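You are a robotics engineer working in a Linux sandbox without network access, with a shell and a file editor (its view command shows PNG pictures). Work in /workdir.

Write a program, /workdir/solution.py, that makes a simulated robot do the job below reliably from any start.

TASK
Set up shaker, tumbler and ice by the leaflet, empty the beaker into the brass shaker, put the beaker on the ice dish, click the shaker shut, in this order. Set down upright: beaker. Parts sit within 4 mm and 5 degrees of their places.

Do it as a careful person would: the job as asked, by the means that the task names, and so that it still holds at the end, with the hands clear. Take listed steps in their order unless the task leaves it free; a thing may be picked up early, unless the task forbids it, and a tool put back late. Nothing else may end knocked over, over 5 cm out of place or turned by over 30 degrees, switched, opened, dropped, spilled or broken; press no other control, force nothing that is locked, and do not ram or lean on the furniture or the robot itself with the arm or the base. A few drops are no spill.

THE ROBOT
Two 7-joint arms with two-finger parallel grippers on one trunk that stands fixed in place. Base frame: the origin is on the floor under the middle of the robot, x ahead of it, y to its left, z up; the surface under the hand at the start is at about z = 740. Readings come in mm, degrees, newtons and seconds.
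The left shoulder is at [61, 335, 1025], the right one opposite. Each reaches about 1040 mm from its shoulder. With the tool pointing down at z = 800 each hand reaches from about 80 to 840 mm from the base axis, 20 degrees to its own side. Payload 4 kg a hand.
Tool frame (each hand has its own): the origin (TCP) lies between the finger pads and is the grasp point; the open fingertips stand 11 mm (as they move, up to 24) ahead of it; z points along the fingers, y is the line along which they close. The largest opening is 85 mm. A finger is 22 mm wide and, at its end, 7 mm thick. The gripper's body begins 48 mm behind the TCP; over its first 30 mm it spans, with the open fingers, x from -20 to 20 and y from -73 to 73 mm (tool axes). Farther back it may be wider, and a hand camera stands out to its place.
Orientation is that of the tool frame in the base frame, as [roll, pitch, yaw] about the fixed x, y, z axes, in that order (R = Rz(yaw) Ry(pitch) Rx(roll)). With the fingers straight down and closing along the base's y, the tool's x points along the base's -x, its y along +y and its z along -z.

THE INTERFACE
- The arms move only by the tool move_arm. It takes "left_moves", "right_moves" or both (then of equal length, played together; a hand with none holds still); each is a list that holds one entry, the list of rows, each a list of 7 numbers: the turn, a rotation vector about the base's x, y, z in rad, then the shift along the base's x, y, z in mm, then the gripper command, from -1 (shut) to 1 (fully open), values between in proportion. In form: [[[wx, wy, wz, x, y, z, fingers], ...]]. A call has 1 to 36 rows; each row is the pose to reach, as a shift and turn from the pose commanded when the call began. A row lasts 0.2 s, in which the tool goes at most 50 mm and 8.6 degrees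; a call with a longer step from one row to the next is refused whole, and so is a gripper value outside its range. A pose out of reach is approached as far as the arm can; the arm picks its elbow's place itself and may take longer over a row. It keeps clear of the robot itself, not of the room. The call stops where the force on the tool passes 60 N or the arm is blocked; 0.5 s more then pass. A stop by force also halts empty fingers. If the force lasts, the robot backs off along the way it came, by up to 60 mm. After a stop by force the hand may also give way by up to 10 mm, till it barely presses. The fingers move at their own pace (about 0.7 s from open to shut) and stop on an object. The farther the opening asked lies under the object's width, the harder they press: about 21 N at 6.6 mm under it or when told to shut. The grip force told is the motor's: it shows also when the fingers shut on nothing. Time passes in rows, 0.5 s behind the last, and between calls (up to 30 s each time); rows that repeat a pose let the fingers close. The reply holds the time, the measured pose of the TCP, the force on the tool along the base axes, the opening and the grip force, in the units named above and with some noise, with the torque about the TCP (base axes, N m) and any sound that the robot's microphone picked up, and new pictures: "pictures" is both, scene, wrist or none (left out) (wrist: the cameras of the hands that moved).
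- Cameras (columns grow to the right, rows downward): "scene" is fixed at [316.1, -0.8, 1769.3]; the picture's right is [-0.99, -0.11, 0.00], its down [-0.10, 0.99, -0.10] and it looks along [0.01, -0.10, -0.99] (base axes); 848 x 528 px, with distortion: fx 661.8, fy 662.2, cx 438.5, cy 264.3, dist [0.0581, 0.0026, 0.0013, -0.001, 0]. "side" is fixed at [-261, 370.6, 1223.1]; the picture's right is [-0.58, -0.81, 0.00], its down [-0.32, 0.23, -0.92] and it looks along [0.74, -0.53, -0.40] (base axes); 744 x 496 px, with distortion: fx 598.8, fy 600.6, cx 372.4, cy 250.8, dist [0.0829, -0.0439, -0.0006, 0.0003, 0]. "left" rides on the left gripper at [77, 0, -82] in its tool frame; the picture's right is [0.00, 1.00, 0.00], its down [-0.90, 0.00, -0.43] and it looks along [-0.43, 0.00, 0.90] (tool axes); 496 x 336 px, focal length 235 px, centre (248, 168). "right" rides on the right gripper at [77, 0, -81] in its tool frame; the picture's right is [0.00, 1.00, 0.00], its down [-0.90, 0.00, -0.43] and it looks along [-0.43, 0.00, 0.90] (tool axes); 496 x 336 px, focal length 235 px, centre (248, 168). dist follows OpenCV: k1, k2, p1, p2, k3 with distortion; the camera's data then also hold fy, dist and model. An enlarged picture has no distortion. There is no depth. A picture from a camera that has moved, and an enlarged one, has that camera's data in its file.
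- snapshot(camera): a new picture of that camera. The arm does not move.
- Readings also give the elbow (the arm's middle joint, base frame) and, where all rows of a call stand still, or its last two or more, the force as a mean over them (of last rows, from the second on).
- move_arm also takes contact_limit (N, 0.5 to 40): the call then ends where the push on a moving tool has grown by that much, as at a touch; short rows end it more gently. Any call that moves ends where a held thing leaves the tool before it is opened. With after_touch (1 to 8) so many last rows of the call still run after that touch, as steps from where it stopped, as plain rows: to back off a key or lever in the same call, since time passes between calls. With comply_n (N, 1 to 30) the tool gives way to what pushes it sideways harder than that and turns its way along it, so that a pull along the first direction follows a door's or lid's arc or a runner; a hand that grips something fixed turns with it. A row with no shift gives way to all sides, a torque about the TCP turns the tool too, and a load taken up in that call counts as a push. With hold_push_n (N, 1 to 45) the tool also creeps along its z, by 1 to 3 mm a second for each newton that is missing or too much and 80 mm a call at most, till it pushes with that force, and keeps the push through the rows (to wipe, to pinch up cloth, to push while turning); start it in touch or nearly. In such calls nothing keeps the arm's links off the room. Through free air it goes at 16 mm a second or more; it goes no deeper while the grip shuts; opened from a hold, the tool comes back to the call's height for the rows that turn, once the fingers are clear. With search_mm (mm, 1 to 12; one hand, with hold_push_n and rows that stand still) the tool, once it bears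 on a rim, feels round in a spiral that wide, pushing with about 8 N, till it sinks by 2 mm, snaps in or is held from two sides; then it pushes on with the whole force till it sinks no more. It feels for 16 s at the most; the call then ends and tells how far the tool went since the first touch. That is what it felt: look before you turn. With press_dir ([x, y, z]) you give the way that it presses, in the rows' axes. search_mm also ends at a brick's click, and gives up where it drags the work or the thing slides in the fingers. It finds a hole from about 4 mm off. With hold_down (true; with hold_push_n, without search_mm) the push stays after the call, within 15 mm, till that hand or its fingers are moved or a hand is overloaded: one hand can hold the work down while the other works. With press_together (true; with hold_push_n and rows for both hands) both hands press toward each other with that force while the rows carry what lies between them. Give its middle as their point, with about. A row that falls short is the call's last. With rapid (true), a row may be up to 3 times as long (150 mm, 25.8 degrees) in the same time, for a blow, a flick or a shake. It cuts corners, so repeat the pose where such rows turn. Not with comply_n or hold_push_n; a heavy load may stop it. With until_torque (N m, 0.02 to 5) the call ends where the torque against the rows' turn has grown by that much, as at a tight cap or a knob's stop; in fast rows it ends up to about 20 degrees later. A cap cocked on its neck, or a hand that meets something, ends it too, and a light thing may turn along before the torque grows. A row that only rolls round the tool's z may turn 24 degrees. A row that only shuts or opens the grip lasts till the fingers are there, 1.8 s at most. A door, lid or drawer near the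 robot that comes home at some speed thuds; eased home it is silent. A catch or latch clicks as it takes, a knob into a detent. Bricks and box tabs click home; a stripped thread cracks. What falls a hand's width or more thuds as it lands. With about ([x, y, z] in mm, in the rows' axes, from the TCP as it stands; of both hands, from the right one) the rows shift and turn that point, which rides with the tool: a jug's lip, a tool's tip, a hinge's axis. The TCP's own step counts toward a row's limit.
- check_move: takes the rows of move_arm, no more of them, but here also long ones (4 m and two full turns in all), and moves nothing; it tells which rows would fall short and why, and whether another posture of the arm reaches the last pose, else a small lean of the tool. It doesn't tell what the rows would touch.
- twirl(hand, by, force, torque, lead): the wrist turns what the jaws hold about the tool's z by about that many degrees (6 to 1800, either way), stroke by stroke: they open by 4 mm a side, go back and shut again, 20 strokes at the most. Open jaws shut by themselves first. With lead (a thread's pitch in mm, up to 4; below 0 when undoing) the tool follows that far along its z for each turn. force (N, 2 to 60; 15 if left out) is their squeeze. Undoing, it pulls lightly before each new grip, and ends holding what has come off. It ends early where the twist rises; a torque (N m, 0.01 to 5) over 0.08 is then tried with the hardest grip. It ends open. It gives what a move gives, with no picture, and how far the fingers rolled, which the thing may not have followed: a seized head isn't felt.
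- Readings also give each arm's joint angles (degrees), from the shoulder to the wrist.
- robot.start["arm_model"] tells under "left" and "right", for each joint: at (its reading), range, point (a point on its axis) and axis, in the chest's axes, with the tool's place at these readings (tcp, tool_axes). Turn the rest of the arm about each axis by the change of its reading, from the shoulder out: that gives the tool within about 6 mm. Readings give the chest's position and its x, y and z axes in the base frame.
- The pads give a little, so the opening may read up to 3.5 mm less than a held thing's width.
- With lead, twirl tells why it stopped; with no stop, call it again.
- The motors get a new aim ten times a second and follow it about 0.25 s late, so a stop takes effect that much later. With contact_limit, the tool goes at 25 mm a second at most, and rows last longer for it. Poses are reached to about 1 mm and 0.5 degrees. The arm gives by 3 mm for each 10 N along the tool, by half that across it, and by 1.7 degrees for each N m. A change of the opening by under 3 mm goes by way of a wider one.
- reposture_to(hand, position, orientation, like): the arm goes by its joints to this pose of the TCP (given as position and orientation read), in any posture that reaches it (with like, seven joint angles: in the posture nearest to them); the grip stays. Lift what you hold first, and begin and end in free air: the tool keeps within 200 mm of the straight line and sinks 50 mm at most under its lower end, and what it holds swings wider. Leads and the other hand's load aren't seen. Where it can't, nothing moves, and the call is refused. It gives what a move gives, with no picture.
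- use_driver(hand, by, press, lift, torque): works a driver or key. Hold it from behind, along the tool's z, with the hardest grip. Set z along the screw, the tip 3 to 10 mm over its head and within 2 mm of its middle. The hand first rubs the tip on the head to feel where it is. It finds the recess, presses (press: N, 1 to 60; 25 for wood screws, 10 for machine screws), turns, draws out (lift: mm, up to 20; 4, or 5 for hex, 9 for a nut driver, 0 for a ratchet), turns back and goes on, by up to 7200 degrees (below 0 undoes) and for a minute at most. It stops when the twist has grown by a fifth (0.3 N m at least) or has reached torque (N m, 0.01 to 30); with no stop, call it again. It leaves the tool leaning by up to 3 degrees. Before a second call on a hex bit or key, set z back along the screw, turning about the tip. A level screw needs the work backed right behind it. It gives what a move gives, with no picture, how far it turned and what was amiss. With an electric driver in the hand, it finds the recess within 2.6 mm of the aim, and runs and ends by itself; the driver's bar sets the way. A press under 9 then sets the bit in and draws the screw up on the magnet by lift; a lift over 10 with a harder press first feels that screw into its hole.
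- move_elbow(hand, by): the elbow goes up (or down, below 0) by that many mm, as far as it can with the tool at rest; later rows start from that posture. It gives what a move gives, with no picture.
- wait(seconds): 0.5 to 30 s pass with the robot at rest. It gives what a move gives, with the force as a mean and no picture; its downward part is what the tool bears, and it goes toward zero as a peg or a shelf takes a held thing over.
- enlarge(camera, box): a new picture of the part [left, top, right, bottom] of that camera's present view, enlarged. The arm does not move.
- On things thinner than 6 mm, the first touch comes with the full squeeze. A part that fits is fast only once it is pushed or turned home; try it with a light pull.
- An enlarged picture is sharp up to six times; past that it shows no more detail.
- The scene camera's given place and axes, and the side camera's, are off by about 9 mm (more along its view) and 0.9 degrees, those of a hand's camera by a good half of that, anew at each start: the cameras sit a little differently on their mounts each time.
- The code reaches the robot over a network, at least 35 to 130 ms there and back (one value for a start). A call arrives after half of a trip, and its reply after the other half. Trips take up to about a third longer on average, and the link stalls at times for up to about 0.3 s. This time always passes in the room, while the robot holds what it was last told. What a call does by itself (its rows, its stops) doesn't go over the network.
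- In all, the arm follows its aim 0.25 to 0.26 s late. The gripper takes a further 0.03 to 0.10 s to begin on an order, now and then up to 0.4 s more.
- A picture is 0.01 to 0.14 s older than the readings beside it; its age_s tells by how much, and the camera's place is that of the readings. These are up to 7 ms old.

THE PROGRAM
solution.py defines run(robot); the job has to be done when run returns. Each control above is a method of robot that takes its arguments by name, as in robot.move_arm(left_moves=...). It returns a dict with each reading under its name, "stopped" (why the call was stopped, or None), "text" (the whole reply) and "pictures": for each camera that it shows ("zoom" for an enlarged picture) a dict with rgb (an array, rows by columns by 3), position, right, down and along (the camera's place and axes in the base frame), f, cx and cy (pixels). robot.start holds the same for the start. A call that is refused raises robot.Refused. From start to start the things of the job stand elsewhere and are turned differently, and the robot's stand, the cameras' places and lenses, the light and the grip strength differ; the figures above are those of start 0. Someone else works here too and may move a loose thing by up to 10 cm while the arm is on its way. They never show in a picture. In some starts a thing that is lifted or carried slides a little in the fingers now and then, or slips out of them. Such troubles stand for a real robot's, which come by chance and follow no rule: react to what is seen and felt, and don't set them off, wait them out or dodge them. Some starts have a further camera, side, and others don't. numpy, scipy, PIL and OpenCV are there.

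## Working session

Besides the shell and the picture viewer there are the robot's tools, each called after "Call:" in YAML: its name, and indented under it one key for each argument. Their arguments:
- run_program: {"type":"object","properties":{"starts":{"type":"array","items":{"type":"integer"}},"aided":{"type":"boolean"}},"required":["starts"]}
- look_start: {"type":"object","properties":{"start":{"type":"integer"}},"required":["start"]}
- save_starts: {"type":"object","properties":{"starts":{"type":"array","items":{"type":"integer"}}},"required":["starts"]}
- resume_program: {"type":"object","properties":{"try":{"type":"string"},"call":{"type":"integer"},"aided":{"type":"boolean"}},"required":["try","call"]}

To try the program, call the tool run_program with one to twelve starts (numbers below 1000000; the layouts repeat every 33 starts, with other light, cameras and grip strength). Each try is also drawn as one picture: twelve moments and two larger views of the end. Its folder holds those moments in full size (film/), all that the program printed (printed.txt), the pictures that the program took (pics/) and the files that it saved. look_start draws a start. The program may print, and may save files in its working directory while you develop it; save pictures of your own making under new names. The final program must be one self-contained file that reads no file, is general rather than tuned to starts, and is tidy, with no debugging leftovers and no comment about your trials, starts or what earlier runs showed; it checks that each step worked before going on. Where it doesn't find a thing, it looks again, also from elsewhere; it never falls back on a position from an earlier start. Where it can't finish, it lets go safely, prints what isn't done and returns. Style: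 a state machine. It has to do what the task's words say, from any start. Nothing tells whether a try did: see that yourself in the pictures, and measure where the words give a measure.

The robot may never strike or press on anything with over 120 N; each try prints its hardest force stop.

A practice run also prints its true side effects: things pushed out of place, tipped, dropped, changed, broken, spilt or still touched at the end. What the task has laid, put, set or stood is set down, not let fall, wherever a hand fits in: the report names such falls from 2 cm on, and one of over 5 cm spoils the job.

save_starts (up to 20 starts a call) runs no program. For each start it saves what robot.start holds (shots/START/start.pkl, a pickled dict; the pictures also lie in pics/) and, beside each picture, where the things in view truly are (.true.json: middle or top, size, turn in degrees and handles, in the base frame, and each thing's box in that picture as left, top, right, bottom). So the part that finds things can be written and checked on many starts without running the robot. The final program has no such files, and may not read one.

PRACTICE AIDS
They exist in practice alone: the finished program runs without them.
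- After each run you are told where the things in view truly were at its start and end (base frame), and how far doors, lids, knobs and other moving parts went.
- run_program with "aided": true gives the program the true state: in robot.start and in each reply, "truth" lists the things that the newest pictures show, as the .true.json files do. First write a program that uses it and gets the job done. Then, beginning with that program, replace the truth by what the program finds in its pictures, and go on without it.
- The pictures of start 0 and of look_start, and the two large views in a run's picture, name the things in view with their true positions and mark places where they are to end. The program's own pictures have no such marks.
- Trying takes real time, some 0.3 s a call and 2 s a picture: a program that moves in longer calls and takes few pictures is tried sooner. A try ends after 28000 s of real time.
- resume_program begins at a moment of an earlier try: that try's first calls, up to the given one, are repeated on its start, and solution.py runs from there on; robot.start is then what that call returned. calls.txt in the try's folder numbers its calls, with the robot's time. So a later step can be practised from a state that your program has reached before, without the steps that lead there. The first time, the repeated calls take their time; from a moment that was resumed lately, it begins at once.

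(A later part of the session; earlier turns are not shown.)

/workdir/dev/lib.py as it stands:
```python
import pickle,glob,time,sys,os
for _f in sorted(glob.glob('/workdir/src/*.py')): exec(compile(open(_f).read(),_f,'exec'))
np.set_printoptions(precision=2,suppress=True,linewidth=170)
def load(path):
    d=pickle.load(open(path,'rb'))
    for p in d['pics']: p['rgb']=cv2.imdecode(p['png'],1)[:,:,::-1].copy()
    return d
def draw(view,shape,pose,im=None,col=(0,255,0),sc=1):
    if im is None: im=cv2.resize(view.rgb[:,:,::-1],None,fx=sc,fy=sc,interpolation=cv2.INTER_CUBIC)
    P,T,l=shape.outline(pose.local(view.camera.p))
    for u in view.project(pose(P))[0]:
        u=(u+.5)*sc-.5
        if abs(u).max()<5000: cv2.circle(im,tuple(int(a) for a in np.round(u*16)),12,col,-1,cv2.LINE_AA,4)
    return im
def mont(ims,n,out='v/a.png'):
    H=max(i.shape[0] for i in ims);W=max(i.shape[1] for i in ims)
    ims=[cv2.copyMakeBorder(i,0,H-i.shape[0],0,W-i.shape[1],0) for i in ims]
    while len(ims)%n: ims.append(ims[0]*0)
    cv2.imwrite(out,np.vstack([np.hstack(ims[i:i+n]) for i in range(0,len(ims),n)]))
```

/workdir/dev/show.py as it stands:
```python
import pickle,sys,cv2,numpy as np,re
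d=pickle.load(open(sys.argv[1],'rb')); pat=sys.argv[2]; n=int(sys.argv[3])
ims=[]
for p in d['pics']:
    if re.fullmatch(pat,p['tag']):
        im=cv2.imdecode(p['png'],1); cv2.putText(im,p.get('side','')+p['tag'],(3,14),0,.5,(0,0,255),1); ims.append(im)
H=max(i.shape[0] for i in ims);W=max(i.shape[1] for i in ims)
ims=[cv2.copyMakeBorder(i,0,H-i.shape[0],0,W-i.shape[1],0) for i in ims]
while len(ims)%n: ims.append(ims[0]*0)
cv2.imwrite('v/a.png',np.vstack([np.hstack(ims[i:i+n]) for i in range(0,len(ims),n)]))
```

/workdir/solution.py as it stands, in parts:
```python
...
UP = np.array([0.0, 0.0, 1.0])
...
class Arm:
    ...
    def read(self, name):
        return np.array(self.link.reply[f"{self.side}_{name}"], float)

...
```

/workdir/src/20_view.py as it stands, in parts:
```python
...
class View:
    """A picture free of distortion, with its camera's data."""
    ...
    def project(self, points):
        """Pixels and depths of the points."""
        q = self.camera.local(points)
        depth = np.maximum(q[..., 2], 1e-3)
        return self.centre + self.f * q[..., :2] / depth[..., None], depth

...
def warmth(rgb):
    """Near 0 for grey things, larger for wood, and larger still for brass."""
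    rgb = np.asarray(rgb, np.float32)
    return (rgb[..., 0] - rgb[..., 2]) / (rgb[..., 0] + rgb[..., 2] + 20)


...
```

```bash
cd /workdir; grep -v "^[a-z_]* \[(" runs/008_start7/printed.txt | cut -c1-130 | head -32; grep "^cube\|^shaker\|^strainer_\|^lid_t" runs/008_start7/printed.txt | grep "\[(" | sed "s/('slate.*//" | cut -c1-250;  python3 dev/show.py runs/008_start7/data.pkl '.*' 4
```

```text
rp pinch [551.5 186.1 858.1] 4.8 22.0 [ 0.3 -1.6  2.1] [-0.43 -0.04  0.  ] None []
lift [550.7 188.9 946.4] 4.8 22.3 [ 0.7 -0.2 -1.8] [0.07 0.   0.02] None []
set [468.6  66.3 875.3] 4.8 22.0 [-1.2  0.7 -1.2] [0.07 0.02 0.  ] stopped in row 1 (left hand): the force on the tool changed by 
cube [404.9 271.5 790. ] 36.8 14.5 [-0.2 -0.2  0.7] [-0.03 -0.02  0.01] None []
cube in [468.9  27.4 859.8] 36.8 13.9 [-0.8 -0.3 -0.1] [ 0.01 -0.02 -0.01] stopped in row 1 (left hand): the force on the tool cha
rel [468.5  28.4 864.5] 43.4 0.1 [-1.4 -0.5 -0.4] [-0.04  0.    0.02] None []
cube [404.6 209.  789.5] 36.7 13.7 [-0.2  0.8 -0.7] [ 0.02  0.05 -0.01] None []
cube in [467.9  29.8 858.7] 36.7 14.0 [ 0.2 -0.2  0.7] [-0.02  0.02 -0.05] stopped in row 1 (left hand): the force on the tool cha
rel [467.5  29.8 862. ] 43.1 0.1 [-0.5  0.   0.3] [-0.02 -0.01 -0.02] None []
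rp strainer [ 510.7 -335.1  782.8] 15.9 23.8 [ 0.4 -1.   0.4] [-0.02 -0.01 -0.03] None []
over [468.3  28.2 950.6] 15.9 23.8 [0.3 0.8 0.3] [0.02 0.02 0.03] None []
touch [467.7  28.4 900.9] 15.9 24.8 [-0.2  0.  -0.1] [-0.01  0.01 -0.01] stopped in row 2 (right hand): the force on the tool chan
lid [ 464.6 -188.9  811.7] 39.8 23.8 [1.  0.4 0. ] [0.03 0.04 0.  ] None []
over [468.   28.  975.2] 39.8 23.3 [ 0.  -0.2 -1.5] [-0.01 -0.01 -0.02] None []
touch [468.5  28.3 930.6] 39.8 23.6 [-0.2 -0.8  0.4] [ 0.01 -0.03  0.01] stopped in row 2 (right hand): the force on the tool chan
push [468.6  28.4 930.5] 39.8 23.9 [-0.6 -0.6  3.8] [-0.03 -0.02 -0.02] None []
push [468.9  28.6 930.4] 39.8 23.7 [-1.2 -0.3  8.2] [-0.09  0.08  0.01] None []
push [469.2  29.  930.3] 39.8 24.0 [-1.7 -1.1 12.2] [-0.13  0.09  0.  ] None []
push [468.8  28.8 929.5] 39.8 23.6 [-2.5  0.3 13.8] [-0.09  0.08 -0.01] None ['heard: snap']
push [469.   28.9 929.5] 39.8 22.9 [-3.  -0.6 18.3] [-0.15  0.11 -0.04] None []
push [469.2  29.  929.4] 39.8 24.3 [-3.8 -2.3 19.8] [-0.06  0.1   0.  ] None []
push [469.7  29.  927.6] 39.8 23.9 [-3.6 -2.  23.3] [-0.1   0.11 -0.05] None []
cap [376.8 -53.1 777.4] 46.7 23.6 [ 0.1 -0.3  2.5] [-0.03  0.03 -0.02] None []
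over [467.2  28.4 983.6] 46.7 23.4 [-1.   0.4 -1.2] [-0.02 -0.01  0.  ] None []
touch [467.5  28.6 936.1] 46.7 23.8 [0.2 0.4 0.6] [-0.03  0.01 -0.02] stopped in row 2 (right hand): the force on the tool changed
push [467.5  28.5 936. ] 46.7 23.3 [-0.8  1.   5.7] [0.03 0.04 0.02] None []
push [467.8  28.8 935.9] 46.7 23.7 [-1.  -2.1  7.5] [-0.02  0.04  0.04] None []
push [467.1  29.  934.7] 46.7 24.1 [-0.6  0.5  9.3] [-0.01  0.06 -0.01] None ['heard: snap']
push [467.3  29.  934.6] 46.7 23.6 [-1.1  0.7 11.6] [-0.04  0.03 -0.04] None []
push [468.1  28.8 932.5] 46.7 23.8 [-2.5 -0.6 14. ] [-0.04  0.03 -0.02] None []
push [468.   28.8 930.5] 46.4 23.9 [-0.6 -0.3 14.1] [-0.04  0.   -0.07] None []
push [468.2  29.1 927.6] 46.4 23.3 [-1.8 -0.1 13.7] [-0.1   0.03 -0.09] None []
shaker [('brass shaker', [468.0, 33.0, 904.0], 4), 
shaker_set [('brass shaker', [468.0, 24.0, 822.0], 12), 
cube [('brass shaker', [468.0, 24.0, 822.0], 12), ('big ice cube', [469.0, 28.0, 926.0], 0), 
cube_in [('brass shaker', [467.0, 29.0, 817.0], 0), ('big ice cube', [469.0, 23.0, 842.0], 37), 
cube_rel [('brass shaker', [468.0, 29.0, 817.0], 0), ('big ice cube', [467.0, 36.0, 780.0], 0), 
cube [('brass shaker', [468.0, 29.0, 817.0], 0), ('big ice cube', [467.0, 36.0, 780.0], 0), ('big ice cube', [469.0, 30.0, 926.0], 0), 
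cube_in [('brass shaker', [468.0, 29.0, 817.0], 0), ('big ice cube', [467.0, 36.0, 780.0], 0), ('big ice cube', [468.0, 30.0, 838.0], 0), 
cube_rel [('brass shaker', [468.0, 29.0, 817.0], 0), ('big ice cube', [467.0, 36.0, 780.0], 0), ('big ice cube', [468.0, 30.0, 817.0], 0), 
strainer_touch [('brass shaker', [468.0, 29.0, 817.0], 0), ('big ice cube', [467.0, 36.0, 780.0], 0), ('big ice cube', [468.0, 30.0, 817.0], 0), ('strainer insert', [468.0, 28.0, 882.0], 0), 
strainer_done [('brass shaker', [468.0, 29.0, 817.0], 0), ('big ice cube', [467.0, 36.0, 780.0], 0), ('big ice cube', [468.0, 30.0, 817.0], 0), ('strainer insert', [468.0, 28.0, 882.0], 0), 
lid_touch [('brass shaker', [468.0, 29.0, 817.0], 0), ('big ice cube', [467.0, 36.0, 780.0], 0), ('big ice cube', [468.0, 30.0, 817.0], 0), ('strainer insert', [468.0, 28.0, 882.0], 0), ('domed shaker lid', [468.0, 28.0, 898.0], 0), 
```

View /workdir/v/a.png

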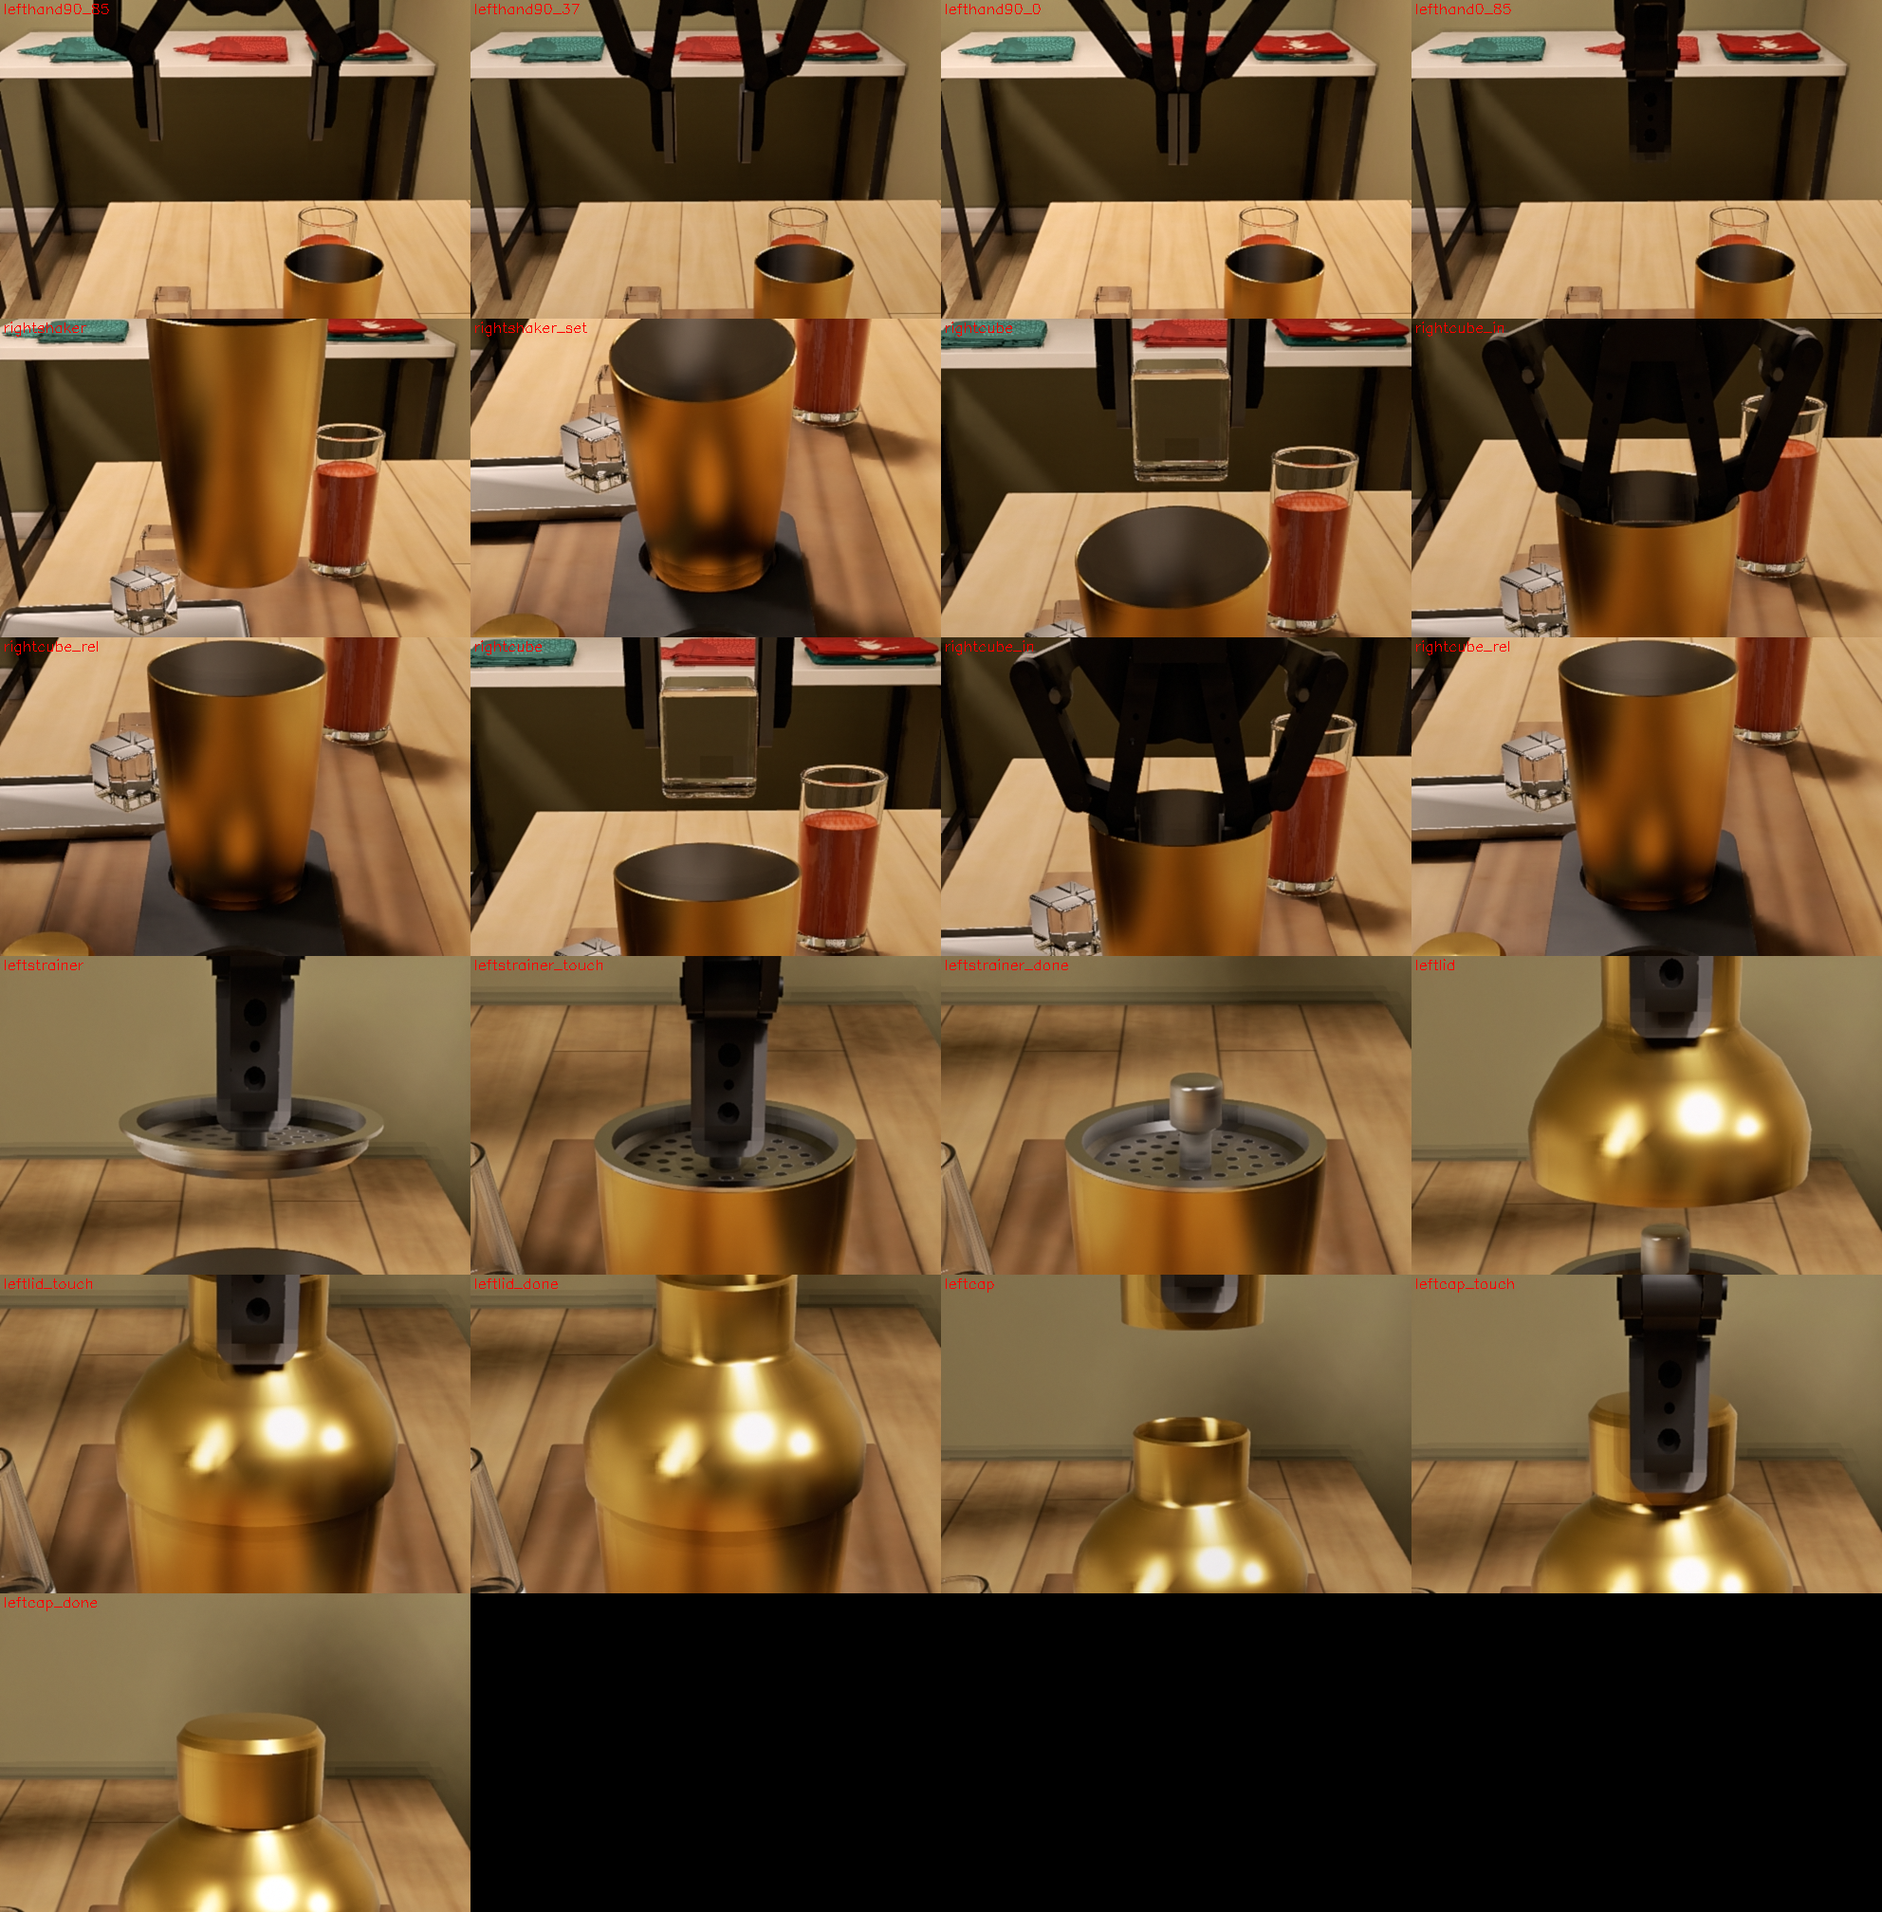

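```bash
cd /workdir
cat > dev/t7.py <<'E'
exec(open('dev/lib.py').read())
import json
d=load('runs/008_start7/data.pkl')
def sheet(v,o,ex,ez,x0,x1,z0,z1,st):
    X,Z=np.meshgrid(np.arange(x0,x1,st),np.arange(z1,z0,-st))
    u=v.project(np.array(o)+X[...,None]*ex+Z[...,None]*ez)[0].astype(np.float32)
    im=cv2.remap(v.rgb[:,:,::-1],u,None,1); im=(255*(im/255.)**.6).astype(np.uint8)
    g=20 if st>.3 else 10
    for x in range(int(np.ceil(x0/g))*g,x1,g):
        for z in range(int(np.ceil(z0/g))*g,z1,g):
            cv2.circle(im,(int((x-x0)/st),int((z1-z)/st)),1+(x==0 or z==0),(0,255,0) if x and z else (0,0,255),-1)
    return im
fs=sorted(glob.glob('runs/008_start7/pics/*_right.json'))[1:5]
ims=[]
for f,p in zip(fs,d['pics']):
    j=json.load(open(f)); j['rgb']=cv2.imread(f[:-4]+'png')[:,:,::-1]
    ims.append(sheet(View(j),p['tool'][0],np.array([1,0,0]),UP,-115,130,-40,150,.5))
for p in d['pics'][:3]: ims.append(sheet(View(p),p['tool'][0],np.array([1,0,0]),UP,-72,72,-35,60,.294))
P={p['tag']:p for p in d['pics']}
ims.append(sheet(View(P['cube_in']),[468,30,858.7],np.array([1,0,0]),UP,-72,72,-10,90,.294))
for t,z in(('strainer_done',868.5),('lid_done',867),('cap_done',867)): ims.append(sheet(View(P[t]),[468.5,28.7,z],np.array([1,0,0]),UP,-49,49,-12,70,.2))
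ims.append(sheet(View(P['lid']),[468,28,913.5],np.array([1,0,0]),UP,-49,49,-12,70,.2))
mont(ims,4)
E
python3 dev/t7.py
```

```text
(no output)
```

View /workdir/v/a.png

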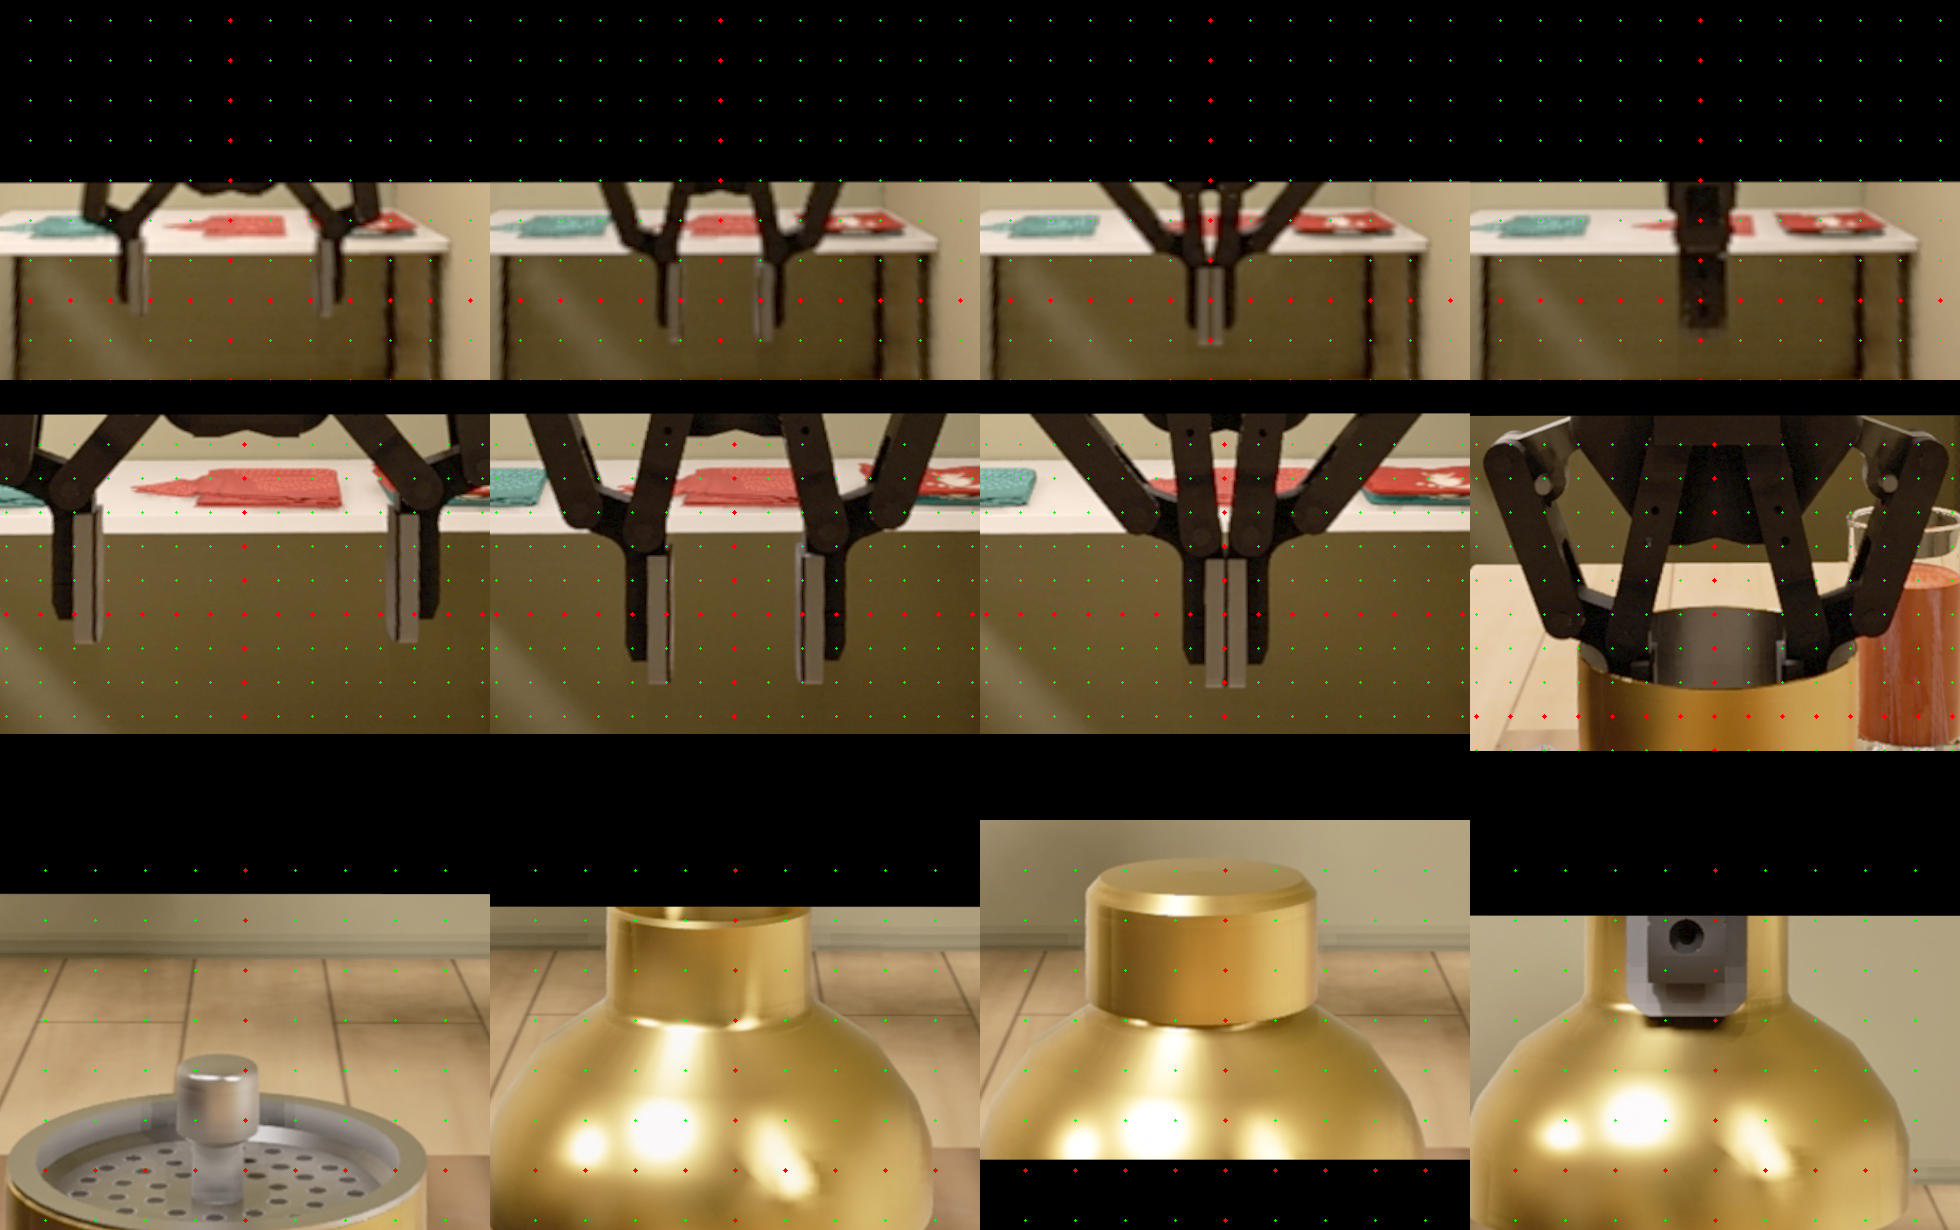

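```bash
cd /workdir; cat > dev/t8.py <<'E'
exec(open('dev/lib.py').read())
ims=[]
for s in (33,63):
    d=load(f'data/s{s}.pkl')
    P=[p for p in d['pics'] if p['tag'] in('full0','full2','full3','full4') and p['side']=='left']
    ims+=[p['rgb'][:230,:,::-1] for p in P]+[cv2.applyColorMap((np.clip(warmth(p['rgb'][:230]),0,1)*255).astype(np.uint8),cv2.COLORMAP_JET) for p in P]
mont(ims,4)
E
python3 dev/t8.py
```

```text
(no output)
```

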